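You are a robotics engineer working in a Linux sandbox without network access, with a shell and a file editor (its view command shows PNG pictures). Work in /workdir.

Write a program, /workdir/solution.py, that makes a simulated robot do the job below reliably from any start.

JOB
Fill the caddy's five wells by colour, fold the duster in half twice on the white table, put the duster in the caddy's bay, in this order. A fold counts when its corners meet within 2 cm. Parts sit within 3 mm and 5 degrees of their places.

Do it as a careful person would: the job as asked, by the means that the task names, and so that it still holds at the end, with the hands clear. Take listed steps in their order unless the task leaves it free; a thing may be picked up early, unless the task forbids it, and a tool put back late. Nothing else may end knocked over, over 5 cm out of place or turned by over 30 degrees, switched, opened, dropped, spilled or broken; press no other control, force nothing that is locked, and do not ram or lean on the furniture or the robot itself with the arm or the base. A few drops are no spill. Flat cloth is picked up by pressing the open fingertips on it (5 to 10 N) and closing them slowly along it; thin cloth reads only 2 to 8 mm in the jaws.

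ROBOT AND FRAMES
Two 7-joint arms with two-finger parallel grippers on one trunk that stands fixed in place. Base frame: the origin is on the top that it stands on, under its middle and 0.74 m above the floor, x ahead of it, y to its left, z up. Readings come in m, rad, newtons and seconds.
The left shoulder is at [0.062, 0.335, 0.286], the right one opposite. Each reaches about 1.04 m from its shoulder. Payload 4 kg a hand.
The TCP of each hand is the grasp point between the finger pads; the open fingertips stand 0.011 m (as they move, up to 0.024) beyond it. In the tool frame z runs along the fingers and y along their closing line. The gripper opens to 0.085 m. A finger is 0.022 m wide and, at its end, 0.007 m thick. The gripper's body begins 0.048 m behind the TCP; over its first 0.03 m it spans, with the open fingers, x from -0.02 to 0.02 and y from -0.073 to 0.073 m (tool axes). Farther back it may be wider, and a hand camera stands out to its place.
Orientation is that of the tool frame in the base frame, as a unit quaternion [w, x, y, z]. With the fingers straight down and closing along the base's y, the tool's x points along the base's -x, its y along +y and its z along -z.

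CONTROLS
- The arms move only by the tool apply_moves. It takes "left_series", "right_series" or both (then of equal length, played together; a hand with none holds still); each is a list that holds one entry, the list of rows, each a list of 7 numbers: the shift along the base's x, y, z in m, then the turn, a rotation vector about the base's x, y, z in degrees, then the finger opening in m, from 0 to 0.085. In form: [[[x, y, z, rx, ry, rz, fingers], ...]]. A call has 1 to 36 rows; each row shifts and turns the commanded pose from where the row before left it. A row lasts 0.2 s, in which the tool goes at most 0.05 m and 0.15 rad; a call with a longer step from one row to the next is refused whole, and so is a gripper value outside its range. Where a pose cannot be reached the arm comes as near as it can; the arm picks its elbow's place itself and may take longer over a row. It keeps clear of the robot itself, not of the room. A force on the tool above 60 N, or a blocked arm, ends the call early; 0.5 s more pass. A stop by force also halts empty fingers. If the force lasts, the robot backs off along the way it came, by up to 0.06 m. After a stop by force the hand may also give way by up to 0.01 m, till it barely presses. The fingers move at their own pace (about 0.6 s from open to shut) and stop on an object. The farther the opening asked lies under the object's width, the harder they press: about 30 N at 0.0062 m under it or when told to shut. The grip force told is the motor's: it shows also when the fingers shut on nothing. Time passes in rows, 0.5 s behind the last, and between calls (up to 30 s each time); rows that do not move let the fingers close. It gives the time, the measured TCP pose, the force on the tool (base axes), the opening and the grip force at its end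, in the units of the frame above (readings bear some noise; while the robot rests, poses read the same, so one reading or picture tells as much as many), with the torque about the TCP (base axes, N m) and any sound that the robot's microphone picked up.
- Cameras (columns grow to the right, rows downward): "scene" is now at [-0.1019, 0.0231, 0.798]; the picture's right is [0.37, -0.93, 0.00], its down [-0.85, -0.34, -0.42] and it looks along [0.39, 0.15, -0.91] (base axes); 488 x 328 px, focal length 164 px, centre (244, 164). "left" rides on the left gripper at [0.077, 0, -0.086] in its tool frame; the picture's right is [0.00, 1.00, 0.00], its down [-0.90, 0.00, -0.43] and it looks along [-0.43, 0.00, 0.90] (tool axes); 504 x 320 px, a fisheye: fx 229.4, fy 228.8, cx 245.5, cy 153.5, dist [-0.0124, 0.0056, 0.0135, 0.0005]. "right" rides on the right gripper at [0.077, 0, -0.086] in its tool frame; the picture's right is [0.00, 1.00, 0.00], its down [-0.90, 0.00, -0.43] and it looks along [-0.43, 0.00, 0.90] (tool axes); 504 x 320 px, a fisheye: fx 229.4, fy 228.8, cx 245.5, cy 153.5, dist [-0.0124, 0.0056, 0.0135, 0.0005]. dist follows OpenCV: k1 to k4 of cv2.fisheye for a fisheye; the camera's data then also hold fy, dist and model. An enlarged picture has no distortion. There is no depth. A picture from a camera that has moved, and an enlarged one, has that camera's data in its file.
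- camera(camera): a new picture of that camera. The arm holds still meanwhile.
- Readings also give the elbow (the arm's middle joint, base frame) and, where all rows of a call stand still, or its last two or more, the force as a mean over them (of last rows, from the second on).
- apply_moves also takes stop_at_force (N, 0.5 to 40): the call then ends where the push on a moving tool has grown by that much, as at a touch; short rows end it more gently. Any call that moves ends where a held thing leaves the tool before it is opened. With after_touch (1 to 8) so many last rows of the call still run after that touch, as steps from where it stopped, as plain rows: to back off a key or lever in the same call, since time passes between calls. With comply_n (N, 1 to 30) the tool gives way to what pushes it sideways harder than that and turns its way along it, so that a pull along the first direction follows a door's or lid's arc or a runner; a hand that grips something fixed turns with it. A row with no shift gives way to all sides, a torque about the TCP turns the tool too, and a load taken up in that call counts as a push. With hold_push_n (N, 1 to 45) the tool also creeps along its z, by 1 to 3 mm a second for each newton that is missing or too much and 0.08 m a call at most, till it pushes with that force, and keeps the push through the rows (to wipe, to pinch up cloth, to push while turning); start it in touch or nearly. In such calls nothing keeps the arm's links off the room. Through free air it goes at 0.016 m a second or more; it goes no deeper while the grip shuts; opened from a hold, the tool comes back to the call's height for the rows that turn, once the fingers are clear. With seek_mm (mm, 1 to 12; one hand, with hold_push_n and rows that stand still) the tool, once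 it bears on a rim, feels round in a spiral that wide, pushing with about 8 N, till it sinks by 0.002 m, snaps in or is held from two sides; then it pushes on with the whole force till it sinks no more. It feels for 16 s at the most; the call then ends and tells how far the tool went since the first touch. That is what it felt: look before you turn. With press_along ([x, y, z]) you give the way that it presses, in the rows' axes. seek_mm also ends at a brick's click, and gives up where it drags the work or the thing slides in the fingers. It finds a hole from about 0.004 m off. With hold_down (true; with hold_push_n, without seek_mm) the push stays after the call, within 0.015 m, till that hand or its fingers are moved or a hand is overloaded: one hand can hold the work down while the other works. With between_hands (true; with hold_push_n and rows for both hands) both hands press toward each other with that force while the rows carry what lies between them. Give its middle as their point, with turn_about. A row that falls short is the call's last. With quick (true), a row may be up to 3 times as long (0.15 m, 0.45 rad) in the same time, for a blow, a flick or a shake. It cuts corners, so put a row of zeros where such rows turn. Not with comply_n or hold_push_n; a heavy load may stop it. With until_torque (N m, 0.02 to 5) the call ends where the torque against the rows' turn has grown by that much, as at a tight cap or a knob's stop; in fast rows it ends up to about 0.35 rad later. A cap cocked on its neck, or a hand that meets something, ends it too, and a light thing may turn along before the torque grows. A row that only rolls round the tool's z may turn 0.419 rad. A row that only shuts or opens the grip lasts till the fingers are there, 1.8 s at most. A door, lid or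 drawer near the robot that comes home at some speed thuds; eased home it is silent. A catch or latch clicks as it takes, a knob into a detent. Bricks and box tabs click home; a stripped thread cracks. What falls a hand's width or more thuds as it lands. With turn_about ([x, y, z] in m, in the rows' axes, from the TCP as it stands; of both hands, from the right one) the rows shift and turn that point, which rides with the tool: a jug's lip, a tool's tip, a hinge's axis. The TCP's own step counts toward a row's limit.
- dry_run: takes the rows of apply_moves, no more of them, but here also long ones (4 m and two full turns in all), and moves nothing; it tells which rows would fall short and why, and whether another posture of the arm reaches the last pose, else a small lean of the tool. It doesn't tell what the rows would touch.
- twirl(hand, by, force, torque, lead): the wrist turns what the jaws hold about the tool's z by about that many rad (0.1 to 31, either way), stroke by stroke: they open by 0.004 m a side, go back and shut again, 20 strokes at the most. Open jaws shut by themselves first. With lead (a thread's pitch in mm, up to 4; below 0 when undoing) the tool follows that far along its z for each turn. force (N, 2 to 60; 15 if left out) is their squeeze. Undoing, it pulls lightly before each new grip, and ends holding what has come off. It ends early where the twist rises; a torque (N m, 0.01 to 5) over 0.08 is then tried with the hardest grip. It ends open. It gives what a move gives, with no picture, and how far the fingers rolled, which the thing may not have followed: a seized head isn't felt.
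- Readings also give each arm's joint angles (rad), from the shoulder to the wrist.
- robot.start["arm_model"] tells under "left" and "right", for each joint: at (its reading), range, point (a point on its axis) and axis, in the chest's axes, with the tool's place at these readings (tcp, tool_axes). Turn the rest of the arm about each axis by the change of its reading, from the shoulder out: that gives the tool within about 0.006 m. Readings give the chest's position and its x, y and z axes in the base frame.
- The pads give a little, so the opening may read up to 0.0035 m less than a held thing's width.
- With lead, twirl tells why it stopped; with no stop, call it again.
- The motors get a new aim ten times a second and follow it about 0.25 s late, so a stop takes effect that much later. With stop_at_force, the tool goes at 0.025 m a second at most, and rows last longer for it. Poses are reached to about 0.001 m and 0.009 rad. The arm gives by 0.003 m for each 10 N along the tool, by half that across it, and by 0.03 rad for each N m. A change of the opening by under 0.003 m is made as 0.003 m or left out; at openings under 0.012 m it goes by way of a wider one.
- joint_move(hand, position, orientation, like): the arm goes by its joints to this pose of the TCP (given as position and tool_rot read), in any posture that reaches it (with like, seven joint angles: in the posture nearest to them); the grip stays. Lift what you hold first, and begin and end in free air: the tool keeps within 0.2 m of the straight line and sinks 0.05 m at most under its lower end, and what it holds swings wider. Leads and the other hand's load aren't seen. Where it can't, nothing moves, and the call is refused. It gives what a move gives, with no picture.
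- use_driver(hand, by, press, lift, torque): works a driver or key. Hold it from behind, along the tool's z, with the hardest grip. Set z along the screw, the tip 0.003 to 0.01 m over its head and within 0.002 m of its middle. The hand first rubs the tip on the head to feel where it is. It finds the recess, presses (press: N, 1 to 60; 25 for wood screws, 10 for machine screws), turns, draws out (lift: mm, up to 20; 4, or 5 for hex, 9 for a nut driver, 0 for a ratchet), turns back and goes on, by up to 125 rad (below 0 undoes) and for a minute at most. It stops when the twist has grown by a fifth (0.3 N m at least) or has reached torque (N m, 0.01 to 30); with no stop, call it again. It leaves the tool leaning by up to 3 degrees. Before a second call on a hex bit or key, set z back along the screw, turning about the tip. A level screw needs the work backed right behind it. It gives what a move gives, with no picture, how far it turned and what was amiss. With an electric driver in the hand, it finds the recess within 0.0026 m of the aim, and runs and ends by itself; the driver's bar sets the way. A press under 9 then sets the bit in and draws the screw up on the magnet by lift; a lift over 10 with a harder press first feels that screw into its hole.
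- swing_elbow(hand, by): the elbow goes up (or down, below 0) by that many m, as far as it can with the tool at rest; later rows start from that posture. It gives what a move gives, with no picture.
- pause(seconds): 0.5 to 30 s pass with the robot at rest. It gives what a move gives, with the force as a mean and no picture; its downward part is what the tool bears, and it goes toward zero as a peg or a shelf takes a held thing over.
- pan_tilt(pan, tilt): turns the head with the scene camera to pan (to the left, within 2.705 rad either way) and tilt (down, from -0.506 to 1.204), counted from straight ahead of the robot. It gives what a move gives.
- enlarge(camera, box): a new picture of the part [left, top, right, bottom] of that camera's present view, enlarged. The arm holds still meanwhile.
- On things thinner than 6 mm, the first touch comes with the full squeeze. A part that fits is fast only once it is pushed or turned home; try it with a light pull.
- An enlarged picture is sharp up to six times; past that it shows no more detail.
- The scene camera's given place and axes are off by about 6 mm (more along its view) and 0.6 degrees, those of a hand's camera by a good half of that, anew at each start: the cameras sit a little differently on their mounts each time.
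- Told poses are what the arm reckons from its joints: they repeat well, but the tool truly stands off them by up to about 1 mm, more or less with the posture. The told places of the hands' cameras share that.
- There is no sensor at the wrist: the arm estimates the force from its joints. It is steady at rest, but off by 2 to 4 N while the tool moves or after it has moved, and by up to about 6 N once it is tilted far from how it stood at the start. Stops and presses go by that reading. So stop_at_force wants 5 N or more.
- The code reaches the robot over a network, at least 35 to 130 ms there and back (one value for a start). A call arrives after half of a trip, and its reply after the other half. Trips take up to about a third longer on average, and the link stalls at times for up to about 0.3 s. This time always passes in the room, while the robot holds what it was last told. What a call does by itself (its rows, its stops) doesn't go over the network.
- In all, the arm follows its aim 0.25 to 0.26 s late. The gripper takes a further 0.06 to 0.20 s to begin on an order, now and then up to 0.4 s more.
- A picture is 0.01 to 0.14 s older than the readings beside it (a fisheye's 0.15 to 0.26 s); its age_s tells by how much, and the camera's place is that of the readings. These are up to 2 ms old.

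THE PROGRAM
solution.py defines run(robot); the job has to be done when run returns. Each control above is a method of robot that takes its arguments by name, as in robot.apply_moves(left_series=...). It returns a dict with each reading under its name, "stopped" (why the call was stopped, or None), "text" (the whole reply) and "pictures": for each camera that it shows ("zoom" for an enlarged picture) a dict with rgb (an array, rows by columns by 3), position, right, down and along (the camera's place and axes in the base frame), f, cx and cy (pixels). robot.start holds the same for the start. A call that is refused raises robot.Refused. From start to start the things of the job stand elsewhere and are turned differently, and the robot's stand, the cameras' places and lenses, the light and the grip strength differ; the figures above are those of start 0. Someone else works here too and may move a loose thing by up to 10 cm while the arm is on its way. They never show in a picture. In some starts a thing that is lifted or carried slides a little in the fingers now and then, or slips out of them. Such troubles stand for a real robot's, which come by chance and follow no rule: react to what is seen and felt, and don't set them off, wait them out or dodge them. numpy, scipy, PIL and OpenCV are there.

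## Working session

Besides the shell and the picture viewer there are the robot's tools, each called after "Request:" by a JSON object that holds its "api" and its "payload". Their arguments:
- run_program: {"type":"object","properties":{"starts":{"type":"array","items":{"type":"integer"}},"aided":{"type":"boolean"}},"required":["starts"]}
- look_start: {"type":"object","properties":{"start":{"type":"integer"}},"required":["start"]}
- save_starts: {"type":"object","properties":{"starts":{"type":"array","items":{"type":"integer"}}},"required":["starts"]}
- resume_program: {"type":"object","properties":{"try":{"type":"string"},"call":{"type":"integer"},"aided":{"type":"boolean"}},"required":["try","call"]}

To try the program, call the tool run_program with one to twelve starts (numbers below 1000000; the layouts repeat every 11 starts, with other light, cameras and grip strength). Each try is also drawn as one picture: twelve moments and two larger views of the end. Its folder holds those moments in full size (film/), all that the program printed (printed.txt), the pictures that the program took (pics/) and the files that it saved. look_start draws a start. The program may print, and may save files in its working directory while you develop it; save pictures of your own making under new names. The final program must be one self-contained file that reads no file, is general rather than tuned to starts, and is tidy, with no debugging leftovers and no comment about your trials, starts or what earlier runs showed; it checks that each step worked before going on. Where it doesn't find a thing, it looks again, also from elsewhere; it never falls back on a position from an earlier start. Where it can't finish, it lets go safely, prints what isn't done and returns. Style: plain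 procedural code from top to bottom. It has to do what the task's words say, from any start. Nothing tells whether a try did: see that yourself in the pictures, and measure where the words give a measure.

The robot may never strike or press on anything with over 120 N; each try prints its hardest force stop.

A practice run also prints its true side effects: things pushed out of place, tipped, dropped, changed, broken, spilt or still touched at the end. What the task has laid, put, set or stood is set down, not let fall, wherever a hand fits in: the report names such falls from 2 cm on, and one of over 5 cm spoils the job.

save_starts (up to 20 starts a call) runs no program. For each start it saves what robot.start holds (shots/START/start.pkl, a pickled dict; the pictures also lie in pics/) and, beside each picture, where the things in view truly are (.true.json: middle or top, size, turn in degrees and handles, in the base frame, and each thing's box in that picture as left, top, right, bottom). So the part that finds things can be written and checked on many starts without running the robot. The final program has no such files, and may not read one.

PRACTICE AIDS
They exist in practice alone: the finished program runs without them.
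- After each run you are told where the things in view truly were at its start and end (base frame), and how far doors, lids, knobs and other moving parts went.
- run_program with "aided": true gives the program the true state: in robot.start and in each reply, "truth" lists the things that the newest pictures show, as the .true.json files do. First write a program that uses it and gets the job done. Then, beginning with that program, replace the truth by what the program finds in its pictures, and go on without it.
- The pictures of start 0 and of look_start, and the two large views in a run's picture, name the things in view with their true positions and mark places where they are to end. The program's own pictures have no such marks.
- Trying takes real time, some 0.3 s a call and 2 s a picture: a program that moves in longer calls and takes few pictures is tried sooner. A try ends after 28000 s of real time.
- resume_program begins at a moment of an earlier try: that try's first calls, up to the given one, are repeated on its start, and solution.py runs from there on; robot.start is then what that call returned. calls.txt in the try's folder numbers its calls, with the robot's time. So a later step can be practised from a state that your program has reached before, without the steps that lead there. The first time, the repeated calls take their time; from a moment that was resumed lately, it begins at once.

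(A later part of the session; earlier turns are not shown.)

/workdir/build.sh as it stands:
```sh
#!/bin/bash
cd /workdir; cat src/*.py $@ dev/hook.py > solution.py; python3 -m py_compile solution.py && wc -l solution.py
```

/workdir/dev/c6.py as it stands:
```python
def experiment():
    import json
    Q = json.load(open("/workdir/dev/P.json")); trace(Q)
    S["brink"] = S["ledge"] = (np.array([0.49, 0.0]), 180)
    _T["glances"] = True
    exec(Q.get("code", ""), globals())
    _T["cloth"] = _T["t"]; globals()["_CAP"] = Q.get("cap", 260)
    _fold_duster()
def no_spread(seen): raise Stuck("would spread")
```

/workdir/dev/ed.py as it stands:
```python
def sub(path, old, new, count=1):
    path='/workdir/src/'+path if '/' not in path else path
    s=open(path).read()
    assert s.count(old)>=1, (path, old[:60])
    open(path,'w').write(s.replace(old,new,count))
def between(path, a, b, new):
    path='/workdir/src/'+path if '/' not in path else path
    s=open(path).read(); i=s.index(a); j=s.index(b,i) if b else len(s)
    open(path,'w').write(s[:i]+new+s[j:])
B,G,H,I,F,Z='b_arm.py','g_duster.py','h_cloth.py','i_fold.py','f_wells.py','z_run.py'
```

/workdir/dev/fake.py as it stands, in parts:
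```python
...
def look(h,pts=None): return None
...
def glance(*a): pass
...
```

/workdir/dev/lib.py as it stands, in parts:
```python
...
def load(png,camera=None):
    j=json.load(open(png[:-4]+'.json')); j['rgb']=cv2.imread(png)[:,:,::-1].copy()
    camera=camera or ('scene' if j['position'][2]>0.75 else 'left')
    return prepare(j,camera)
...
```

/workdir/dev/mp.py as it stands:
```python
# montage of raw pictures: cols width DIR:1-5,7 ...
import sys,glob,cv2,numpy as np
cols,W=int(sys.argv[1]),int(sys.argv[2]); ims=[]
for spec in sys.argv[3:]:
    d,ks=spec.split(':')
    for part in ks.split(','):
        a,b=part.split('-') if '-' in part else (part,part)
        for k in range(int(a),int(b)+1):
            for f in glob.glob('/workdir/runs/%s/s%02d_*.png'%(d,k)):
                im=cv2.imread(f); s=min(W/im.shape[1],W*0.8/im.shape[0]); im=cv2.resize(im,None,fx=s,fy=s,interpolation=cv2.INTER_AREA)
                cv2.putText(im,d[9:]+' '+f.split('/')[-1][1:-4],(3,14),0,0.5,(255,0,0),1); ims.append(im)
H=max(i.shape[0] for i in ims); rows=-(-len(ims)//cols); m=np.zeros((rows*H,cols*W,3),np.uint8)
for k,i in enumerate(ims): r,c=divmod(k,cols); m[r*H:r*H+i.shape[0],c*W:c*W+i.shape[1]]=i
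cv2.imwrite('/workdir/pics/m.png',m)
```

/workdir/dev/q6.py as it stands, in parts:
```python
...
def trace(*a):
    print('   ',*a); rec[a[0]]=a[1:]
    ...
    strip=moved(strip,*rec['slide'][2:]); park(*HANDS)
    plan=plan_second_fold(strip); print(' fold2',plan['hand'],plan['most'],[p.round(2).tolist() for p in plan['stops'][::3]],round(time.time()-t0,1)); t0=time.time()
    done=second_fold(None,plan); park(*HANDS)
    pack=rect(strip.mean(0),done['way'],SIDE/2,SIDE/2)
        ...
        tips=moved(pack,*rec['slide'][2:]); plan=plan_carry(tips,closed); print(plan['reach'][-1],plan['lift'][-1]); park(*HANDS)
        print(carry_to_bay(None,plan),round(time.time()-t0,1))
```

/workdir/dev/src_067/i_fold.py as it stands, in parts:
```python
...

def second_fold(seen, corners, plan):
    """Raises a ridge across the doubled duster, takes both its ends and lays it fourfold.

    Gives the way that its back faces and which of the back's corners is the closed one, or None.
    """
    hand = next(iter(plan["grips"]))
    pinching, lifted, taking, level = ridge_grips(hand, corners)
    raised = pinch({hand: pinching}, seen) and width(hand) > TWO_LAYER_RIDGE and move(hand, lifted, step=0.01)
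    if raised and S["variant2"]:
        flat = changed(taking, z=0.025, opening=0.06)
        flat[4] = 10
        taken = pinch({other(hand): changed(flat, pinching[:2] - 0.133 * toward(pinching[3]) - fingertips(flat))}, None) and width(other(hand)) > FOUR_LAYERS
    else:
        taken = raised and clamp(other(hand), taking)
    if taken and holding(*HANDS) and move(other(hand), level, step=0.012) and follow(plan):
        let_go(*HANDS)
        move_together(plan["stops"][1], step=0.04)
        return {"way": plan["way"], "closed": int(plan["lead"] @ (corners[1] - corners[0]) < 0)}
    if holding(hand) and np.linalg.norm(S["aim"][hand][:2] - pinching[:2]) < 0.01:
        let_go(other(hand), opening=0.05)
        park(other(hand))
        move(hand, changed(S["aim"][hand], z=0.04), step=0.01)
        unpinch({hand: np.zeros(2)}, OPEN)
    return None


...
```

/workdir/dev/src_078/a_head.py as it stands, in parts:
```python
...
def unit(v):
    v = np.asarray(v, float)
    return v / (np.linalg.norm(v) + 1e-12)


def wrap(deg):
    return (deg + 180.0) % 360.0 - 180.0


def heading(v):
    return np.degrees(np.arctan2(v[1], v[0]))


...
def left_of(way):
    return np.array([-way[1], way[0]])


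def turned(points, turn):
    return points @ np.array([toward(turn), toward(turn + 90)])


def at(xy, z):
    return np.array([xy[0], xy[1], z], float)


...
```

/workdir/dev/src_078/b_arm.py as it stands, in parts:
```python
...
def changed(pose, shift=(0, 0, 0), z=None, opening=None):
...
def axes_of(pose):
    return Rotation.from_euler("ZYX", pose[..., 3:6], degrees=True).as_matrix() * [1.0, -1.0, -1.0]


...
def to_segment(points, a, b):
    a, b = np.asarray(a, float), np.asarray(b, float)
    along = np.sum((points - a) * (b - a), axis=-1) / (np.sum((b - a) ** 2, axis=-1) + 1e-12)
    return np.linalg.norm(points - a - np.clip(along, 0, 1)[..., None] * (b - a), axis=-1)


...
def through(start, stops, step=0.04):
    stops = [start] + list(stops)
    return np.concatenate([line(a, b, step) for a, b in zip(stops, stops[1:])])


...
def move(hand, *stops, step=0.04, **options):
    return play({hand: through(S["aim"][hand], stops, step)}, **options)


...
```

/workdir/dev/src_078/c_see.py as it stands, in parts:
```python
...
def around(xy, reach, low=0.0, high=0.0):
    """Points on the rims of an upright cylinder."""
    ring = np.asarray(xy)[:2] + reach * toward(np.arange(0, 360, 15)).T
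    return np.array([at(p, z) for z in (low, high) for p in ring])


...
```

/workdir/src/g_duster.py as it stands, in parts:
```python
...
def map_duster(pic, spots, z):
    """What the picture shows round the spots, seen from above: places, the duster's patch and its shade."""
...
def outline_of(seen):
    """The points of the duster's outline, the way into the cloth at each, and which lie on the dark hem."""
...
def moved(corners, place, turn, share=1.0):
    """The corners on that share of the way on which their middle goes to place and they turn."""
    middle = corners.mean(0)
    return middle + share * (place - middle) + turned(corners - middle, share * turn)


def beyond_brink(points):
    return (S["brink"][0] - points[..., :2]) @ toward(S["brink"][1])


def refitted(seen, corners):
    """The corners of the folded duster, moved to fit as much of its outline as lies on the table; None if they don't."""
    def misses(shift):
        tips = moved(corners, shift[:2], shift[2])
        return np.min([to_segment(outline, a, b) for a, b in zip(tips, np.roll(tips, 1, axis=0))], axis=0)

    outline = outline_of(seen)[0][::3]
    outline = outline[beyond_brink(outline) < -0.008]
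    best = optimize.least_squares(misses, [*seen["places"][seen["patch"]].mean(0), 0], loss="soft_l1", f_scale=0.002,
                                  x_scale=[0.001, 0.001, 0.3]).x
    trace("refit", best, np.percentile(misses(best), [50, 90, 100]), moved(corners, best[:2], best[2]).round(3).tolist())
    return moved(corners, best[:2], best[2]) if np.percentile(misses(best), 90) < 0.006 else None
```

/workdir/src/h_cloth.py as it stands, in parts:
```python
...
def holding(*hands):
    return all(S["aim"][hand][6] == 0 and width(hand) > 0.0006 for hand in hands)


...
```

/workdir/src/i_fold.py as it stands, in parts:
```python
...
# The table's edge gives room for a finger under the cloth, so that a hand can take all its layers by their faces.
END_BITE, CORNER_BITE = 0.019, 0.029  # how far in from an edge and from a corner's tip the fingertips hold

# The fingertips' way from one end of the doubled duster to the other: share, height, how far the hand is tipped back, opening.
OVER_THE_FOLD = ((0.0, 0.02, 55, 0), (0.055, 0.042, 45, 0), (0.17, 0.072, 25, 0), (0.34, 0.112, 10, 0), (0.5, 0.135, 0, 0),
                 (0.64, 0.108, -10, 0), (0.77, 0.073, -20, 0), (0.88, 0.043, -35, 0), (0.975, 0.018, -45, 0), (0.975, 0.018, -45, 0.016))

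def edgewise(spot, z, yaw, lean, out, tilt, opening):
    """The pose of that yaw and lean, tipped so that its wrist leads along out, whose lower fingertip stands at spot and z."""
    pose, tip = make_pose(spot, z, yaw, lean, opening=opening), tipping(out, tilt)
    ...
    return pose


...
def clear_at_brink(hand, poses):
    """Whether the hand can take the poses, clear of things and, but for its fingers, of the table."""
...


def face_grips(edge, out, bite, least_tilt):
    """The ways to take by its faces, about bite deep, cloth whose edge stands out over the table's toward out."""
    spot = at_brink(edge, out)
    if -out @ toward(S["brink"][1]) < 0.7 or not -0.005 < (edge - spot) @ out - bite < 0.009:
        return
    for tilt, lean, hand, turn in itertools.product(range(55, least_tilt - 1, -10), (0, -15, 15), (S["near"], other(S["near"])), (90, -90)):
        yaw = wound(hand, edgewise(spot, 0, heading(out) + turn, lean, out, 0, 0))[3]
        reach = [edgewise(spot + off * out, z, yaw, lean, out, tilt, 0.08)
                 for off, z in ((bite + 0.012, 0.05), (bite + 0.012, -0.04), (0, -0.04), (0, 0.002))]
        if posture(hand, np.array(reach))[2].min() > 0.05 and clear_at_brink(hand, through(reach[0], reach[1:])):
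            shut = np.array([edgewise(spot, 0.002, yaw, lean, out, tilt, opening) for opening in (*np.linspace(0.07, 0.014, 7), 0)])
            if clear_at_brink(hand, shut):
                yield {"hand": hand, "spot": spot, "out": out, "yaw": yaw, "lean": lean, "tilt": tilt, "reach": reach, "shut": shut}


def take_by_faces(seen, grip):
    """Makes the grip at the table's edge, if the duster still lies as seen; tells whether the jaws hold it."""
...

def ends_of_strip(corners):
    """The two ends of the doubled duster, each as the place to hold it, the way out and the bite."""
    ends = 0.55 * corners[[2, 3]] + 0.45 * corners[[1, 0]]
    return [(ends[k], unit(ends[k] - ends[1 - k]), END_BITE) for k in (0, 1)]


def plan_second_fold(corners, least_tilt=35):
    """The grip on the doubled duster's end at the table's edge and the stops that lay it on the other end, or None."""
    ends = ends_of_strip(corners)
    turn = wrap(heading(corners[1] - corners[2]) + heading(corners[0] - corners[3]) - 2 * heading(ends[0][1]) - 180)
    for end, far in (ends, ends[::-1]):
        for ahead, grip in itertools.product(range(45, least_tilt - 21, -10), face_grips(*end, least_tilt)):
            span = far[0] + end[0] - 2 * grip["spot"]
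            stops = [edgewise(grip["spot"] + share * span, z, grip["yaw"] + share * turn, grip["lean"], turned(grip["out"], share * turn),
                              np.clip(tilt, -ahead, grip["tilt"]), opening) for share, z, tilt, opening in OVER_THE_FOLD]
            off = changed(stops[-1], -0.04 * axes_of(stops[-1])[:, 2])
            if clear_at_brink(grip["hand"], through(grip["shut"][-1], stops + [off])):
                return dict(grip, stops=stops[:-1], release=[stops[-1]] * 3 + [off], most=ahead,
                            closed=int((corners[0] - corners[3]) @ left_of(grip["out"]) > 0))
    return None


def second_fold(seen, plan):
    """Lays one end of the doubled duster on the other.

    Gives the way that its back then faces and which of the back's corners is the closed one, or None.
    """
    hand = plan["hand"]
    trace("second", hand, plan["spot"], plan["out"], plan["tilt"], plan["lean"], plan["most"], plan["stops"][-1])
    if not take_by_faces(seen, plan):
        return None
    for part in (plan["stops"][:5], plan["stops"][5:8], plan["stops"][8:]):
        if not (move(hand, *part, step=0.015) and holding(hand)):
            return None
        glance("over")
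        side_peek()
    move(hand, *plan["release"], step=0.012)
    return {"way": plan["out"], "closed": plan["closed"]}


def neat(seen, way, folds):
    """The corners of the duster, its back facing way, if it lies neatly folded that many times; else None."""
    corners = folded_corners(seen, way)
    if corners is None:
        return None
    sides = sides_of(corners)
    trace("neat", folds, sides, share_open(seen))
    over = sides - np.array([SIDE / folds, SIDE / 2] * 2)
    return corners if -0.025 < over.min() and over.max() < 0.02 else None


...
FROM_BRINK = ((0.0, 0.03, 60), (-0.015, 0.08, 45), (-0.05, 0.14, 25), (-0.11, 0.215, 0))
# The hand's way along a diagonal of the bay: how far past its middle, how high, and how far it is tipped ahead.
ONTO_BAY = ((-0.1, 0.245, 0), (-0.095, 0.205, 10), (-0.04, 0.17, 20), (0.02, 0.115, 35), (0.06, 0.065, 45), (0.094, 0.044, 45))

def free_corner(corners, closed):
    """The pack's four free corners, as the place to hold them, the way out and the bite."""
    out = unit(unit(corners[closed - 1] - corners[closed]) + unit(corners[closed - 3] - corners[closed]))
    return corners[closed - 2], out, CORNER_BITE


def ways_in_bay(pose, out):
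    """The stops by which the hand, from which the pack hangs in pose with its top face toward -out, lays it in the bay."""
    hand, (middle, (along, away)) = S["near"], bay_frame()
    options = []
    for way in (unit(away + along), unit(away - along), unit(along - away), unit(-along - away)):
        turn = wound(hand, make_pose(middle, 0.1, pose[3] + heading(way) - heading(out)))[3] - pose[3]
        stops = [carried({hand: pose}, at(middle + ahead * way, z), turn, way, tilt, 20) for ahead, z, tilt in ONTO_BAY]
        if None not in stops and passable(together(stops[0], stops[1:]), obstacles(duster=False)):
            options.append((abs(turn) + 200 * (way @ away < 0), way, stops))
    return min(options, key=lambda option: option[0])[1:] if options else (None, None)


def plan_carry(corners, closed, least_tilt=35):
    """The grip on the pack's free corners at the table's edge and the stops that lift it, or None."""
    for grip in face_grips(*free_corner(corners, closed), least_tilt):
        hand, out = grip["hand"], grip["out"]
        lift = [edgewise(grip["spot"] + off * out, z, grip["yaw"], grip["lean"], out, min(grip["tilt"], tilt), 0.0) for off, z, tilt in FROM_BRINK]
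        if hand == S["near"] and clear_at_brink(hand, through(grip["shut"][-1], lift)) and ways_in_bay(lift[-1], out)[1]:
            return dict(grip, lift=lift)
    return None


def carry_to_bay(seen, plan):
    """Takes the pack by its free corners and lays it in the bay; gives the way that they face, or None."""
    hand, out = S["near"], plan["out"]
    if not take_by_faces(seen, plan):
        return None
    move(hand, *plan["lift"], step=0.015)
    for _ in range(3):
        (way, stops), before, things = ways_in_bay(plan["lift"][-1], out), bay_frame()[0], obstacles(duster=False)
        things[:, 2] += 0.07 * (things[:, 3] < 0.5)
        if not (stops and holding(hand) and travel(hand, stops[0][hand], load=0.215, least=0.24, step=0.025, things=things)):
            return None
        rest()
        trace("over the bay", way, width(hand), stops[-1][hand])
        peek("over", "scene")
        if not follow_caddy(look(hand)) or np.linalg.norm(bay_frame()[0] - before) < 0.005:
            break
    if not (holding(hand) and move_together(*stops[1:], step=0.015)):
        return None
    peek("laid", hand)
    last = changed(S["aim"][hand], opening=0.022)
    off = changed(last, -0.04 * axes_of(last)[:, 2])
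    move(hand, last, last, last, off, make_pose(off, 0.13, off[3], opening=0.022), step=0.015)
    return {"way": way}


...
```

```bash
cd /workdir; cat runs/080_start26/log.txt | cut -c1-260 | head -70; python3 dev/mp.py 4 400 080_start26:2-20
```

```text
[387 636s] restored /workdir/runs/074_start26/at387.pkl
[387 636s] {'cap': 260, 'code': 'spread=no_spread'}
[392 641s] TRUE 1 seen [[444, -170, 1], [129, -148, 4], [149, 164, 1], [462, 143, 1]] 1.0 dist [313, 314, 314, 316, 442, 446]
[392 641s] round 0 1.0142 ['flat', 'flat', 'flat', 'flat']
[392 641s] lack 0.0026 [0.3091 0.3079 0.3064 0.307 ]
[392 641s] plan 0.2534 3.6099 [-1. -0.] [ 0.305 -0.   ] {'right': array([86.3901, 10.    ,  0.    ]), 'left': array([-93.6099,   0.    ,   0.    ])}
[392 641s] plan 0.2882 -85.9997 [-1. -0.] [ 0.305 -0.   ] {'right': array([-4.0003,  0.    ,  0.    ]), 'left': array([-4.0003,  0.    ,  0.    ])}
[392 641s] fold 1
[395 648s] unmoved 0 20163
[400 661s] pinched [('right', 0.0263, 0.0044), ('left', 0.0258, 0.0024)] 7
[402 666s] laid True [0.0024, 0.0024] 
[403 666s] GL laid [[520, -158, 34], [516, -159, 32], [504, 153, 30], [510, 144, 38]]
[405 672s] laid True [0.0024, 0.0024] 
[406 672s] GL laid [[448, -159, 2], [442, -160, 1], [446, 156, 1], [448, 152, 2]]
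[417 686s] TRUE 2 seen [[448, -159, 2], [442, -160, 1], [446, 156, 1], [448, 152, 2]] 0.52 dist [5, 6, 311, 312, 315, 316]
[417 686s] neat 1 [0.3074 0.153  0.311  0.1555] 0.5034
[417 686s] round 1 0.5034 []
[417 686s] slide right [ 0.3693 -0.0026] [ 0.3671 -0.014 ] 101.5747
[420 693s] unmoved 0 10994
[428 706s] elbow right [ 0.1912 -0.1945  0.6623] [0.247, -0.2441, 0.6531]
[433 713s] TRUE 3 seen [[503, 84, -11], [503, 77, -18], [201, 42, 1], [205, 44, 2]] 0.49 dist [5, 10, 300, 301, 305, 305]
[433 713s] refit [ 0.3624 -0.0131 -4.0954] [0.0008 0.0022 0.0036] [[0.22, -0.111], [0.524, -0.068], [0.507, 0.084], [0.198, 0.043]]
[433 713s] round 1 0.4591 []
[433 713s] fold 2
[433 713s] second left [0.4975 0.013 ] [0.9909 0.1344] 35 0 25 [  0.222   -0.0242   0.0398 -83.0058   0.      25.       0.    ]
[436 719s] unmoved 0 10973
[438 722s] TRUE 4 under [[503, 73, -8], [509, 65, -8], [201, 41, 1], [204, 44, 2]] 0.49 dist [4, 10, 301, 304, 306, 309]
[440 726s] taken 0.0044
[441 726s] TRUE 5 taken [[524, 78, 16], [524, 60, 8], [213, 43, 1], [216, 46, 2]] 0.49 dist [4, 20, 308, 310, 312, 313]
[443 730s] GL over [[357, 62, 168], [388, 27, 155], [222, 44, 1], [225, 46, 2]]
[444 730s] TRUE 6 mid [[358, 61, 168], [388, 26, 154], [222, 44, 1], [225, 46, 2]] 0.27 dist [4, 48, 213, 216, 224, 226]
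[446 733s] GL over [[227, 45, 68], [270, 15, 76], [222, 44, 1], [225, 46, 2]]
[447 733s] TRUE 7 mid [[226, 45, 67], [270, 15, 76], [222, 44, 1], [225, 46, 2]] 0.24 dist [4, 54, 65, 66, 92, 94]
[449 735s] GL over [[203, 42, 45], [240, 13, 56], [219, 44, 1], [220, 46, 2]]
[450 735s] TRUE 8 mid [[202, 42, 46], [240, 13, 56], [219, 44, 1], [220, 46, 2]] 0.24 dist [2, 48, 48, 49, 66, 67]
[455 742s] elbow left [0.0618 0.1586 0.6705] [-0.048, 0.148, 0.6489]
[459 753s] unwind left [0.4, -0.405, 0.915, 1.806, 0.442, 1.478, -0.833] True [-1.087, -0.155, -0.077, 1.778, 0.044, 1.353, -0.309]
[461 753s] TRUE 9 seen [[165, 43, 7], [169, 40, 11], [219, 44, 1], [220, 46, 2]] 0.3 dist [2, 6, 51, 52, 54, 55]
[461 753s] neat 2 [0.154  0.1816 0.1466 0.1798] 0.2972
[461 753s] round 0 0.2972 []
[461 753s] END wall 165.3273 cpu 6.4659
```

View /workdir/pics/m.png

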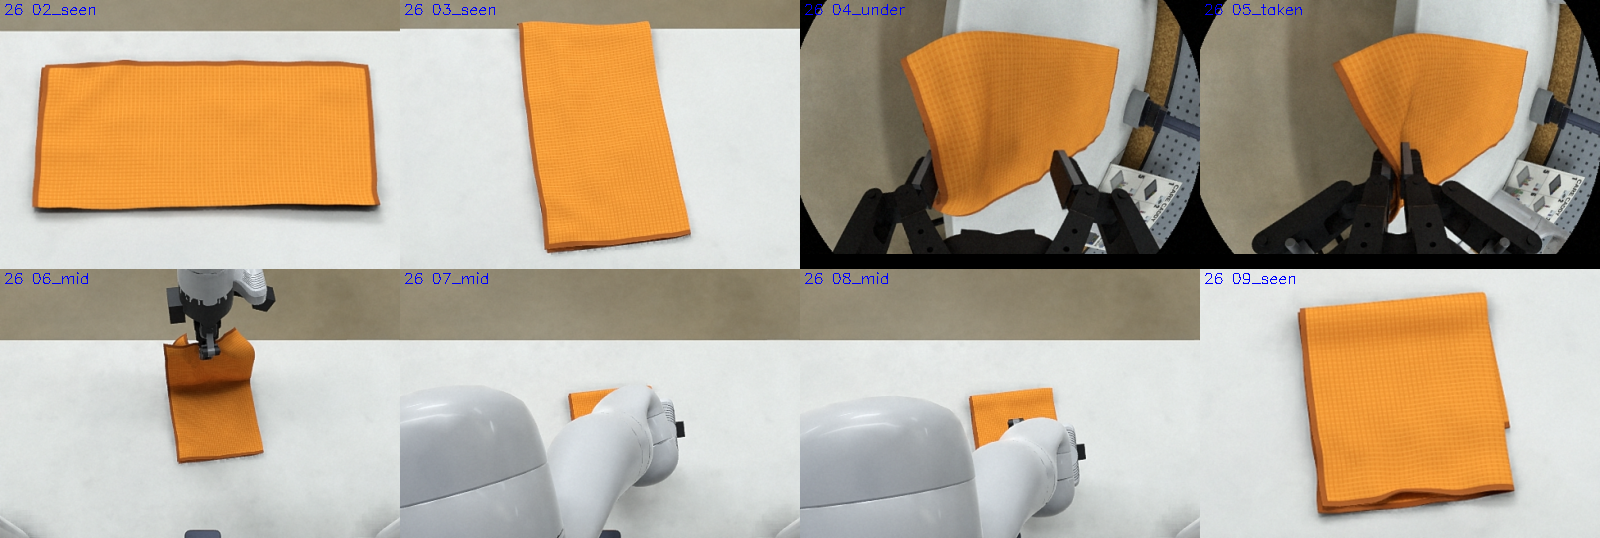

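```bash
cd /workdir; cat > /tmp/e5.py <<'EOF'
exec(open('/workdir/dev/ed.py').read())
between(G,'def refitted',None,'''def refitted(seen, corners, usable):
    """The corners of the folded duster, moved to fit the usable points of its outline; None if they don't."""
    def misses(shift):
        tips = moved(corners, shift[:2], shift[2])
        return np.min([to_segment(outline, a, b) for a, b in zip(tips, np.roll(tips, 1, axis=0))], axis=0)

    outline = outline_of(seen)[0][::3]
    outline = outline[usable(outline)]
    if len(outline) < 40:
        return None
    best = optimize.least_squares(misses, [*corners.mean(0), 0], loss="soft_l1", f_scale=0.002, x_scale=[0.001, 0.001, 0.3]).x
    trace("refit", best, np.percentile(misses(best), [50, 85, 100]), moved(corners, best[:2], best[2]).round(3).tolist())
    return moved(corners, best[:2], best[2]) if np.percentile(misses(best), 85) < 0.006 else None


def found_again(seen, corners):
    """The corners of the folded duster, which may have been slid and may hang over the table's edge; None if its shape has changed."""
    return refitted(seen, moved(corners, seen["places"][seen["patch"]].mean(0), 0), lambda points: beyond_brink(points) < -0.008)


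def dragged(corners, out):
    """The corners of the folded duster, which is held on the side of out, going by the part of it that still lies flat."""
    limit = (corners @ out).min() + 0.1
    seen = map_duster(look("scene", [around(corner, 0.05) for corner in corners]), corners, 0.005)
    tips = refitted(seen, corners, lambda points: points @ out < limit) if seen["patch"].any() else None
    return corners if tips is None else tips


''')
between(I,'def ends_of_strip','def neat','''def ends_of_strip(corners):
    """The two ends of the doubled duster, each as the place to hold it, the way out and the bite."""
    ends = 0.58 * corners[[2, 3]] + 0.42 * corners[[1, 0]]
    return [(ends[k], unit(ends[k] - ends[1 - k]), END_BITE) for k in (0, 1)]


def over_the_fold(grip, taken, corners):
    """The stops by which the grip, made while the doubled duster's corners lay at taken, lays its end on the other one."""
    (before, out_before, _), (end, out, _), (far, _, _) = ends_of_strip(taken)[grip["end"]], *ends_of_strip(corners)[::1 - 2 * grip["end"]]
    offset = turned(grip["spot"] - before, heading(out) - heading(out_before))
    start, goal = end + offset, far + offset - 2 * (offset @ out) * out
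    skew = heading(corners[1] - corners[2]) + heading(corners[0] - corners[3]) - heading(out) - heading(out_before) - 180
    turn, scale = wrap(skew + 2 * (heading(out) - heading(out_before))), np.linalg.norm(goal - start) / 0.266
    return [edgewise(start + share * (goal - start), z * scale, grip["yaw"] + share * turn, grip["lean"], turned(grip["out"], share * turn),
                     np.clip(tilt, -grip["ahead"], grip["tilt"]), opening) for share, z, tilt, opening in OVER_THE_FOLD]


def drawn_back(pose):
    return changed(pose, -0.04 * axes_of(pose)[:, 2])


def plan_second_fold(corners, least_tilt=35):
    """The grip at the table's edge by which one end of the doubled duster can be laid on the other, or None."""
    for k, end in enumerate(ends_of_strip(corners)):
        for ahead, grip in itertools.product(range(45, least_tilt - 21, -10), face_grips(*end, least_tilt)):
            grip, taken = dict(grip, end=k, ahead=ahead), corners + DRAWN_IN * end[1]
            stops = over_the_fold(grip, taken, taken)
            if clear_at_brink(grip["hand"], through(grip["shut"][-1], stops + [drawn_back(stops[-1])])):
                return grip
    return None


def second_fold(seen, corners, grip):
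    """Lays one end of the doubled duster on the other, watching how far the lower half is dragged along.

    Gives the way that its back then faces and which of the back's corners is the closed one, or None.
    """
    hand, out = grip["hand"], grip["out"]
    trace("second", hand, grip["spot"], out, grip["tilt"], grip["lean"], grip["ahead"])
    if not take_by_faces(seen, grip):
        return None
    taken = dragged(corners + DRAWN_IN * out, out)
    if not (move(hand, *over_the_fold(grip, taken, taken)[:5], step=0.015) and holding(hand)):
        return None
    stops = over_the_fold(grip, taken, dragged(taken, out))
    if not (move(hand, *stops[5:-1], step=0.012) and holding(hand)):
        return None
    glance("over")
    move(hand, *stops[-1:] * 3, drawn_back(stops[-1]), step=0.012)
    return {"way": out, "closed": int((corners[0] - corners[3]) @ left_of(out) > 0)}


''')
sub(I,'(0.975, 0.018, -45, 0), (0.975, 0.018, -45, 0.016)','(0.99, 0.019, -45, 0), (0.99, 0.019, -45, 0.016)')
sub(I,'''END_BITE, CORNER_BITE = 0.019, 0.029  # how far in from an edge and from a corner's tip the fingertips hold
''','''END_BITE, CORNER_BITE = 0.016, 0.024  # how far in from an edge and from a corner's tip the fingertips are set
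DRAWN_IN = 0.01  # about how much more cloth the jaws draw in as they shut
''')
sub(I,'refitted(seen, corners)','found_again(seen, corners)')
sub(I,'second_fold(seen, plan)','second_fold(seen, corners, plan)')
sub(I,'carry_to_bay(seen, plan)\n        if done','carry_to_bay(seen, corners, laid["closed"], plan)\n        if done')
sub(I,'not -0.005 < (edge','not -0.004 < (edge')
sub(I,'''def ways_in_bay(pose, out):
    """The stops by which the hand, from which the pack hangs in pose with its top face toward -out, lays it in the bay."""''','''def ways_in_bay(pose, out, bite):
    """The stops by which the hand, from which the pack hangs in pose with its top face toward -out, lays it in the bay."""''')
sub(I,'at(middle + ahead * way, z), turn, way, tilt, 20)','at(middle + (ahead - bite) * way, z), turn, way, tilt, 20)')
sub(I,'ways_in_bay(lift[-1], out)[1]','ways_in_bay(lift[-1], out, CORNER_BITE + DRAWN_IN)[1]')
sub(I,'ways_in_bay(plan["lift"][-1], out)','ways_in_bay(plan["lift"][-1], out, bite)')
sub(I,'def carry_to_bay(seen, plan):','def carry_to_bay(seen, corners, closed, plan):')
sub(I,'''    move(hand, *plan["lift"], step=0.015)
''','''    bite = (dragged(corners + DRAWN_IN * out, out)[closed - 2] - plan["spot"]) @ out
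    trace("bite", bite)
    move(hand, *plan["lift"], step=0.015)
''')
between(I,"# The hand's way along a diagonal of the bay",'def free_corner','''# The hand's way along a diagonal of the bay: how far past its middle, with the bite, how high, and how far it is tipped ahead.
ONTO_BAY = ((-0.075, 0.245, 0), (-0.07, 0.205, 10), (-0.015, 0.17, 20), (0.045, 0.115, 35), (0.085, 0.065, 45), (0.119, 0.044, 45))


''')
sub(I,'''    off = changed(last, -0.04 * axes_of(last)[:, 2])
''','''    off = drawn_back(last)
''')
sub('/workdir/dev/q6.py','second_fold(None,plan)','second_fold(None,strip,plan)')
sub('/workdir/dev/q6.py','carry_to_bay(None,plan)','carry_to_bay(None,tips,closed,plan)')
sub('/workdir/dev/q6.py',"""' fold2',plan['hand'],plan['most'],[p.round(2).tolist() for p in plan['stops'][::3]]""","""' fold2',plan['hand'],[p.round(3).tolist() for p in over_the_fold(plan,strip,moved(strip,strip.mean(0),2))[::4]]""")
EOF
python3 /tmp/e5.py; echo 'def dragged(c,o): return c' >> dev/fake.py; ./build.sh dev/resume.py dev/c6.py; python3 dev/q6.py 074_start26 2>&1 | cut -c1-250
```

```text
2802 solution.py
074_start26 0.4900000000000003 False (array([0.321, 0.581]), array([[ 0.005,  1.   ],
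       [ 1.   , -0.005]]))
    plan 0.2505013901187121 0.0 [-1. -0.] [ 0.305 -0.   ] {'right': array([90.,  0.,  0.]), 'left': array([-90.,   0.,   0.])}
    plan 0.29028073687358 -90.0 [-1. -0.] [ 0.305 -0.   ] {'left': array([0., 0., 0.]), 'right': array([0., 0., 0.])}
 fold1 6 0.2
[{'left': [-90.0, 0.0, 0.0], 'right': [90.0, 0.0, 0.0]}, {'left': [-90.0, 0.0, 0.0], 'right': [90.0, 0.0, 0.0]}, {'left': [-90.0, 0.0, 0.0], 'right': [90.0, 0.0, 0.0]}, {'left': [-90.0, 0.0, 0.0], 'right': [90.0, 0.0, 0.0]}, {'left': [-90.0, 0.0, 0.0
    slide left [ 0.372 -0.   ] [0.36  0.015] 78.0
 slide [[ 0.193 -0.028]
 [ 0.495 -0.093]
 [ 0.527  0.058]
 [ 0.225  0.123]] 0.8
 fold2 right [[0.512, 0.0, 0.04, 78.0, 0.0, 35.0, 0.0], [0.362, 0.027, 0.165, 81.0, 0.0, 0.0, 0.0], [0.215, 0.052, 0.039, 83.94, 0.0, -35.0, 0.0]] 0.1
    second right [ 0.498 -0.002] [ 0.978 -0.208] 35 0 35
    taken 0.0035
    slide left [0.285 0.031] [0.411 0.04 ] -123.0
 slide [[ 0.302  0.04 ]
 [ 0.411 -0.069]
 [ 0.52   0.04 ]
 [ 0.411  0.149]] 0.1
[  0.476   0.043   0.039 -79.271 -10.545 -45.993   0.08 ] [  0.386   0.046   0.238 -90.    -15.      0.      0.   ]
    taken 0.0035
    bite 0.033999999999951895
    over the bay [0.711 0.703] 0.0035 [  0.382   0.64    0.044 -34.581 -10.545 -45.993   0.   ]
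{'way': array([0.711, 0.703])} 0.6
    slide left [0.285 0.031] [0.411 0.04 ] 147.0
 slide [[ 0.411  0.149]
 [ 0.302  0.04 ]
 [ 0.411 -0.069]
 [ 0.52   0.04 ]] 0.7
[  0.476   0.043   0.039 -79.271 -10.545 -45.993   0.08 ] [  0.386   0.046   0.238 -90.    -15.      0.      0.   ]
    taken 0.0035
    bite 0.033999999999951895
    over the bay [0.711 0.703] 0.0035 [  0.382   0.64    0.044 -34.581 -10.545 -45.993   0.   ]
{'way': array([0.711, 0.703])} 0.7
```

```bash
cd /workdir; cat > /tmp/e6.py <<'EOF'
exec(open('/workdir/dev/ed.py').read())
sub(I,'''    skew = heading(corners[1] - corners[2]) + heading(corners[0] - corners[3]) - heading(out) - heading(out_before) - 180
    turn, scale = wrap(skew + 2 * (heading(out) - heading(out_before))), np.linalg.norm(goal - start) / 0.266
''','''    turn = wrap(heading(corners[1] - corners[2]) + heading(corners[0] - corners[3]) - heading(out) - heading(out_before) - 180)
    scale = np.linalg.norm(goal - start) / 0.266
''')
EOF
python3 /tmp/e6.py; ./build.sh dev/resume.py dev/c6.py
```

```text
2802 solution.py
```

Request:
{"api": "resume_program", "payload": {"try": "074_start26", "call": 387, "aided": true}}

```text
start 26: the program ran to its end; ended at 851 s after 130 calls; force stops 0; side effects: none; picture: runs/081_start26/film.png
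truly, at the start (base frame, m): glue stick middle [0.225, -0.04, 0.046], turned -166.0 degrees; oil bottle middle [0.364, 0.069, 0.044], turned -101.0 degrees; nozzle tube middle [0.066, -0.2, 0.031], turned 100.0 degrees; paste bottle middle [0.392, -0.232, 0.035], turned -137.0 degrees; grease pot middle [0.186, 0.043, 0.025], turned 23.0 degrees; duster middle [0.295, 0.25, 0.021], its own corners [[0.33, 0.265, 0.001], [0.254, 0.355, 0.001], [0.351, 0.279, 0.001], [0.233, 0.133, 0.001]], 24% lying open; white table top [0.14, 0.25, 0.0], turned -90.0 degrees; caddy's bay top [0.323, 0.575, 0.004], turned -90.0 degrees; care caddy middle [0.29, 0.575, 0.011], turned 90.0 degrees
truly, at the end (base frame, m): glue stick middle [0.182, 0.492, 0.05], turned -130.0 degrees; oil bottle middle [0.183, 0.536, 0.048], turned 31.0 degrees; nozzle tube middle [0.183, 0.578, 0.035], turned 159.0 degrees; paste bottle middle [0.184, 0.618, 0.039], turned -49.0 degrees; grease pot middle [0.184, 0.663, 0.029], turned 172.0 degrees; duster middle [0.327, 0.58, 0.008], its own corners [[0.405, 0.651, 0.006], [0.407, 0.647, 0.005], [0.398, 0.654, 0.018], [0.404, 0.651, 0.02]], 27% lying open; white table top [0.14, 0.25, 0.0], turned -90.0 degrees; caddy's bay top [0.321, 0.578, 0.004], turned -91.0 degrees; care caddy middle [0.288, 0.579, 0.011], turned 89.0 degrees
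```

```bash
cd /workdir; cat runs/081_start26/log.txt | cut -c1-260 | tail -n +9 | head -70; python3 dev/mp.py 4 400 081_start26:2-20
```

```text
[395 648s] unmoved 0 20171
[400 661s] pinched [('right', 0.0263, 0.0044), ('left', 0.0256, 0.0024)] 7
[402 666s] laid True [0.0024, 0.0024] 
[403 666s] GL laid [[521, -158, 31], [517, -159, 32], [503, 154, 31], [509, 144, 39]]
[405 672s] laid True [0.0024, 0.0024] 
[406 672s] GL laid [[448, -159, 2], [442, -159, 1], [443, 157, 1], [447, 152, 1]]
[417 686s] TRUE 2 seen [[448, -159, 2], [442, -159, 1], [443, 157, 1], [447, 151, 1]] 0.53 dist [6, 7, 310, 310, 316, 316]
[417 686s] neat 1 [0.3111 0.1515 0.313  0.1537] 0.5041
[417 686s] round 1 0.5041 []
[417 686s] slide left [ 0.3694 -0.002 ] [0.3639 0.0193] -102.2535
[420 693s] unmoved 0 11013
[428 706s] elbow left [0.1892 0.1975 0.6641] [0.2419, 0.2431, 0.655]
[433 714s] TRUE 3 seen [[199, -38, 2], [200, -33, 1], [505, -79, -9], [500, -81, -6]] 0.49 dist [5, 6, 304, 304, 309, 309]
[433 714s] refit [0.3618 0.0168 3.2787] [0.0011 0.0019 0.0037] [[0.528, 0.069], [0.221, 0.115], [0.195, -0.034], [0.504, -0.083]]
[433 714s] round 1 0.4756 []
[433 714s] fold 2
[433 714s] second right [ 0.4977 -0.0166] [ 0.9882 -0.1531] 35 0 25
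[436 720s] unmoved 0 11405
[438 722s] TRUE 4 under [[199, -38, 2], [200, -33, 1], [504, -70, -7], [502, -75, -1]] 0.49 dist [5, 8, 305, 305, 306, 307]
[440 726s] taken 0.0024
[441 726s] TRUE 5 taken [[211, -41, 1], [209, -35, 1], [519, -74, 2], [517, -74, 3]] 0.49 dist [2, 6, 308, 310, 310, 312]
[442 726s] TRUE 6 seen [[211, -41, 1], [209, -35, 1], [519, -74, 2], [517, -74, 3]] 0.49 dist [2, 6, 308, 310, 310, 312]
[442 726s] refit [0.3735 0.0157 0.9658] [0.0007 0.0015 0.0024] [[0.539, 0.071], [0.231, 0.112], [0.207, -0.038], [0.517, -0.082]]
[444 731s] TRUE 7 seen [[211, -41, 1], [209, -35, 1], [406, -42, 145], [397, -44, 137]] 0.31 dist [6, 12, 230, 232, 242, 244]
[444 731s] refit [0.3734 0.016  0.145 ] [0.0008 0.0019 0.003 ] [[0.539, 0.071], [0.23, 0.112], [0.207, -0.038], [0.517, -0.081]]
[446 736s] GL over [[203, -39, 1], [201, -33, 1], [222, -37, 39], [222, -41, 38]]
[451 744s] elbow right [ 0.0694 -0.1565  0.6693] [-0.0601, -0.139, 0.6409]
[455 756s] unwind right [0.379, -0.394, 0.915, 1.806, 0.431, 1.464, -0.808] True [-1.101, -0.157, -0.082, 1.78, 0.038, 1.346, -0.3]
[457 756s] TRUE 8 seen [[202, -39, 1], [201, -33, 1], [208, -40, 16], [204, -37, 19]] 0.27 dist [6, 6, 16, 18, 18, 19]
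[457 756s] neat 2 [0.1547 0.1566 0.1549 0.1552] 0.2586
[457 756s] round 2 0.2586 []
[457 756s] slide left [0.2884 0.0253] [0.4107 0.0399] 144.6221
[460 763s] unmoved 0 4651
[468 778s] elbow left [0.2122 0.2037 0.6576] [0.17, 0.143, 0.646]
[473 783s] TRUE 9 seen [[515, 41, -5], [508, 34, -13], [512, 47, 15], [514, 40, 18]] 0.27 dist [8, 13, 21, 23, 31, 32]
[473 783s] refit [ 0.4053  0.0404 -0.0568] [0.0014 0.0023 0.0037] [[0.404, 0.15], [0.296, 0.04], [0.407, -0.07], [0.515, 0.041]]
[473 783s] round 2 0.2638 []
[473 783s] slide left [0.4053 0.0404] [0.4107 0.0399] -0.327
[476 789s] unmoved 0 5273
[488 803s] TRUE 10 seen [[519, 39, -6], [512, 33, -14], [516, 45, 14], [518, 38, 17]] 0.27 dist [8, 12, 21, 23, 31, 32]
[488 803s] refit [ 0.4091  0.039  -0.0804] [0.0012 0.002  0.004 ] [[0.408, 0.149], [0.299, 0.039], [0.41, -0.071], [0.518, 0.039]]
[488 803s] round 2 0.2637 []
[488 803s] fold 3
[491 812s] unmoved 0 6349
[493 815s] TRUE 11 under [[515, 38, 21], [512, 31, 17], [512, 45, 26], [512, 38, 29]] 0.27 dist [8, 9, 9, 9, 14, 17]
[495 819s] taken 0.0071
[496 819s] TRUE 12 taken [[518, 38, 24], [515, 32, 20], [516, 45, 29], [518, 39, 31]] 0.26 dist [7, 7, 8, 9, 13, 16]
[497 819s] TRUE 13 seen [[518, 38, 24], [515, 32, 20], [516, 45, 29], [518, 39, 31]] 0.26 dist [7, 7, 8, 9, 13, 16]
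[497 819s] refit [ 0.4185  0.0397 -0.7038] [0.0007 0.0012 0.0022] [[0.419, 0.15], [0.309, 0.041], [0.418, -0.071], [0.528, 0.039]]
[497 819s] bite 0.0317
[501 831s] over the bay [0.7109 0.7033] 0.0051 [  0.3835   0.6421   0.044  -34.5812 -10.5453 -45.993    0.    ]
[502 831s] TRUE 14 over [[252, 503, 250], [257, 499, 245], [246, 504, 250], [251, 500, 254]] 0.08 dist [5, 6, 8, 8, 11, 13]
[503 831s] caddy 0.2565 [-0.0013 -0.001   0.7646] 0.2766
[505 836s] TRUE 15 laid [[392, 642, 45], [395, 636, 42], [388, 645, 48], [395, 643, 51]] 0.26 dist [6, 7, 7, 8, 11, 13]
[510 844s] caddy stays 0.8482
[511 844s] TRUE 16 seen [[405, 651, 6], [407, 647, 5], [398, 654, 18], [404, 651, 20]] 0.27 dist [5, 7, 14, 14, 16, 17]
[511 844s] in bay 1.0 [-0.0026  0.0021]
[511 844s] neat 2 [0.1538 0.155  0.1553 0.1553] 0.2561
[517 851s] END wall 285.4384 cpu 13.233
```

View /workdir/pics/m.png

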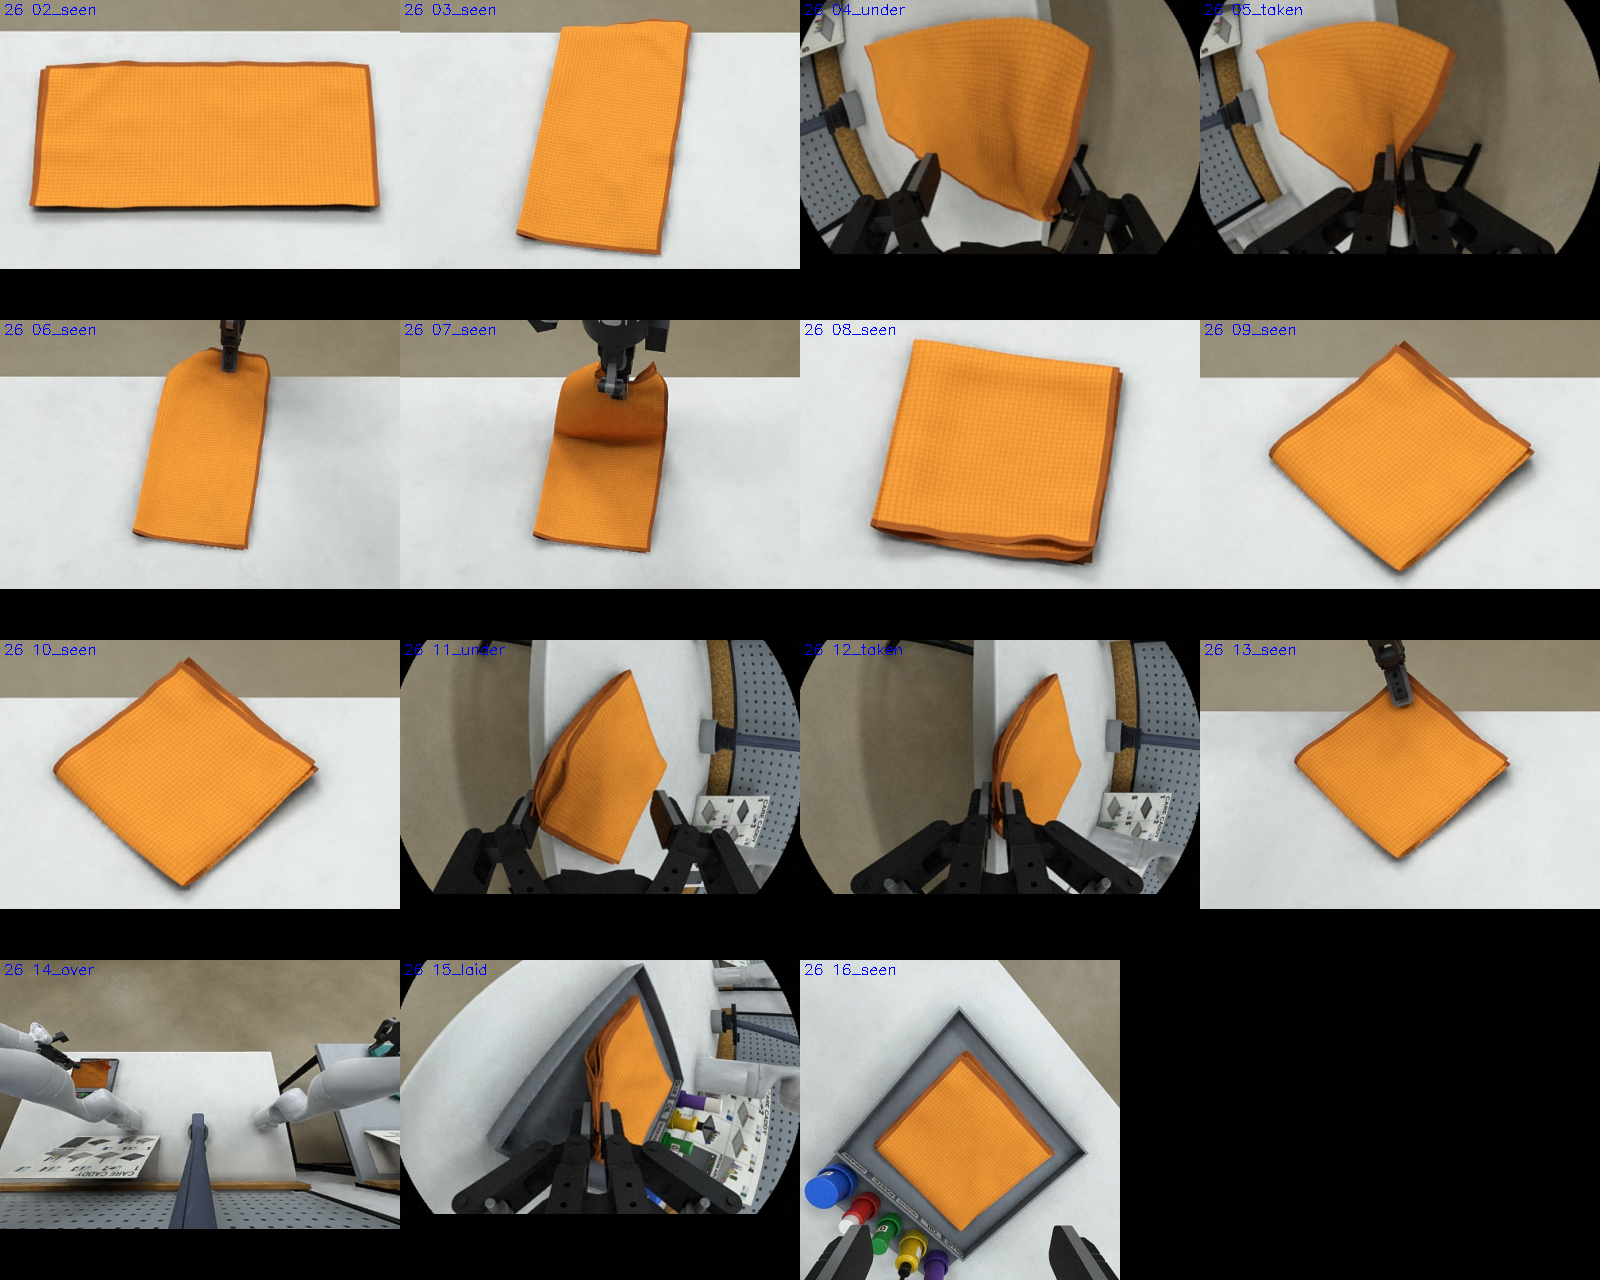

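```bash
cd /workdir; cp -r src dev/src_081; python3 - <<'EOF'
import glob,json
for f in sorted(glob.glob('shots/*/pics/000_scene.true.json')+glob.glob('shots/*/*scene*.true.json'))[:40]:
    d=json.load(open(f)); d=d if isinstance(d,list) else d.get('things',d)
    for t in d:
        if 'table' in t['name']: print(f.split('/')[1],{k:v for k,v in t.items() if k not in('box','name')})
EOF
grep -n "brink\|ledge" src/*.py dev/q4.py | cut -c1-170
```

```text
0 {'top': [0.09, 0.2, 0.0], 'size': [1.38, 0.68], 'yaw': -90.0}
1 {'top': [0.14, 0.2, 0.0], 'size': [1.38, 0.68], 'yaw': -90.0}
10 {'top': [0.26, -0.25, 0.0], 'size': [1.38, 0.68], 'yaw': 90.0}
2 {'top': [0.26, -0.25, 0.0], 'size': [1.38, 0.68], 'yaw': 90.0}
3 {'top': [0.09, 0.2, 0.0], 'size': [1.38, 0.68], 'yaw': -90.0}
4 {'top': [0.14, 0.25, 0.0], 'size': [1.38, 0.68], 'yaw': -90.0}
5 {'top': [0.09, 0.2, 0.0], 'size': [1.38, 0.68], 'yaw': -90.0}
6 {'top': [0.09, 0.2, 0.0], 'size': [1.38, 0.68], 'yaw': -90.0}
7 {'top': [0.09, 0.2, 0.0], 'size': [1.38, 0.68], 'yaw': -90.0}
8 {'top': [0.26, -0.25, 0.0], 'size': [1.38, 0.68], 'yaw': 90.0}
9 {'top': [0.14, 0.3, 0.0], 'size': [1.38, 0.68], 'yaw': -90.0}
src/d_table.py:100:        S["brink"] = (sides[inland][0] + [S["edge"] - 0.22, 0], inland)
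src/d_table.py:101:        S["ledge"] = (open_edge(pic, 0, 0.04, 0.2, (-0.4, 0.4))[0], 0)
src/d_table.py:103:        S["brink"] = S["ledge"] = (open_edge(pic, 180, S["edge"] - 0.04, S["edge"] + 0.04, (-0.3, 0.3))[0], 180)
src/d_table.py:110:    trace("table", S["edge"], wall, S["brink"], S["ledge"])
src/d_table.py:119:    brink = 0 if S["wall"] else np.clip((xy[:, 0] - S["edge"] + 0.14) / 0.1, 0, 2) ** 2
src/d_table.py:121:    return np.sum(fall * 25 + np.clip(1 - beside / 0.06, 0, 1) * 3 + brink * (2 + fall * 60))
src/g_duster.py:225:def beyond_brink(points):
src/g_duster.py:226:    return (S["brink"][0] - points[..., :2]) @ toward(S["brink"][1])
src/g_duster.py:246:    return refitted(seen, moved(corners, seen["places"][seen["patch"]].mean(0), 0), lambda points: beyond_brink(points) < -0.008)
src/h_cloth.py:117:        brink, inland = S["brink"]
src/h_cloth.py:118:        ends = brink + lay["inland"] * way + np.outer(np.arange(-0.12, 0.121, 0.015), left_of(way))
src/i_fold.py:126:        leads, liked = [heading(sites[1]["spot"] - sites[0]["spot"]) - 90], lambda grips: S["brink"][1] + np.array([0, 90])
src/i_fold.py:193:        plan = plan_lay(choices, leads, lay, lambda grips: S["brink"][1] + np.array([90, -90]))
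src/i_fold.py:226:def at_brink(spot, out):
src/i_fold.py:228:    inland = toward(S["brink"][1])
src/i_fold.py:229:    return spot + out * (0.006 + 0.011 * abs(out @ left_of(inland)) - beyond_brink(spot)) / max(-out @ inland, 0.1)
src/i_fold.py:232:def clear_at_brink(hand, poses):
src/i_fold.py:235:    gaps = np.hypot(np.maximum(beyond_brink(centres), 0), np.maximum(centres[..., 2], 0)) - radii
src/i_fold.py:241:    spot = at_brink(edge, out)
src/i_fold.py:242:    if -out @ toward(S["brink"][1]) < 0.7 or not -0.004 < (edge - spot) @ out - bite < 0.009:
src/i_fold.py:248:        if posture(hand, np.array(reach))[2].min() > 0.05 and clear_at_brink(hand, through(reach[0], reach[1:])):
src/i_fold.py:250:            if clear_at_brink(hand, shut):
src/i_fold.py:272:def slide_to_brink(seen, corners, edges, suits):
src/i_fold.py:277:    (brink, inland), goals = S["brink"], []
src/i_fold.py:280:        spot = at_brink(brink + aside * left_of(toward(inland)), turned(out, turn))
src/i_fold.py:312:            if clear_at_brink(grip["hand"], through(grip["shut"][-1], stops + [drawn_back(stops[-1])])):
src/i_fold.py:379:        if hand == S["near"] and clear_at_brink(hand, through(grip["shut"][-1], lift)) and ways_in_bay(lift[-1], out, CORNER_BITE + DRAWN_IN)[1]:
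src/i_fold.py:465:                    corners = slide_to_brink(seen, corners, ends_of_strip(corners),
src/i_fold.py:466:                                             lambda tips: beyond_brink(tips[2:]).max() < 0.03 and plan_second_fold(tips, 45))
src/i_fold.py:468:                    corners = slide_to_brink(seen, corners, [free_corner(corners, laid["closed"])], lambda tips: plan_carry(tips, laid["closed"], 45))
dev/q4.py:15:    S["brink"] = (np.array([0.36, 0.44]), -90) if S['wall'] else (np.array([S["edge"], 0.0]), 180)
```

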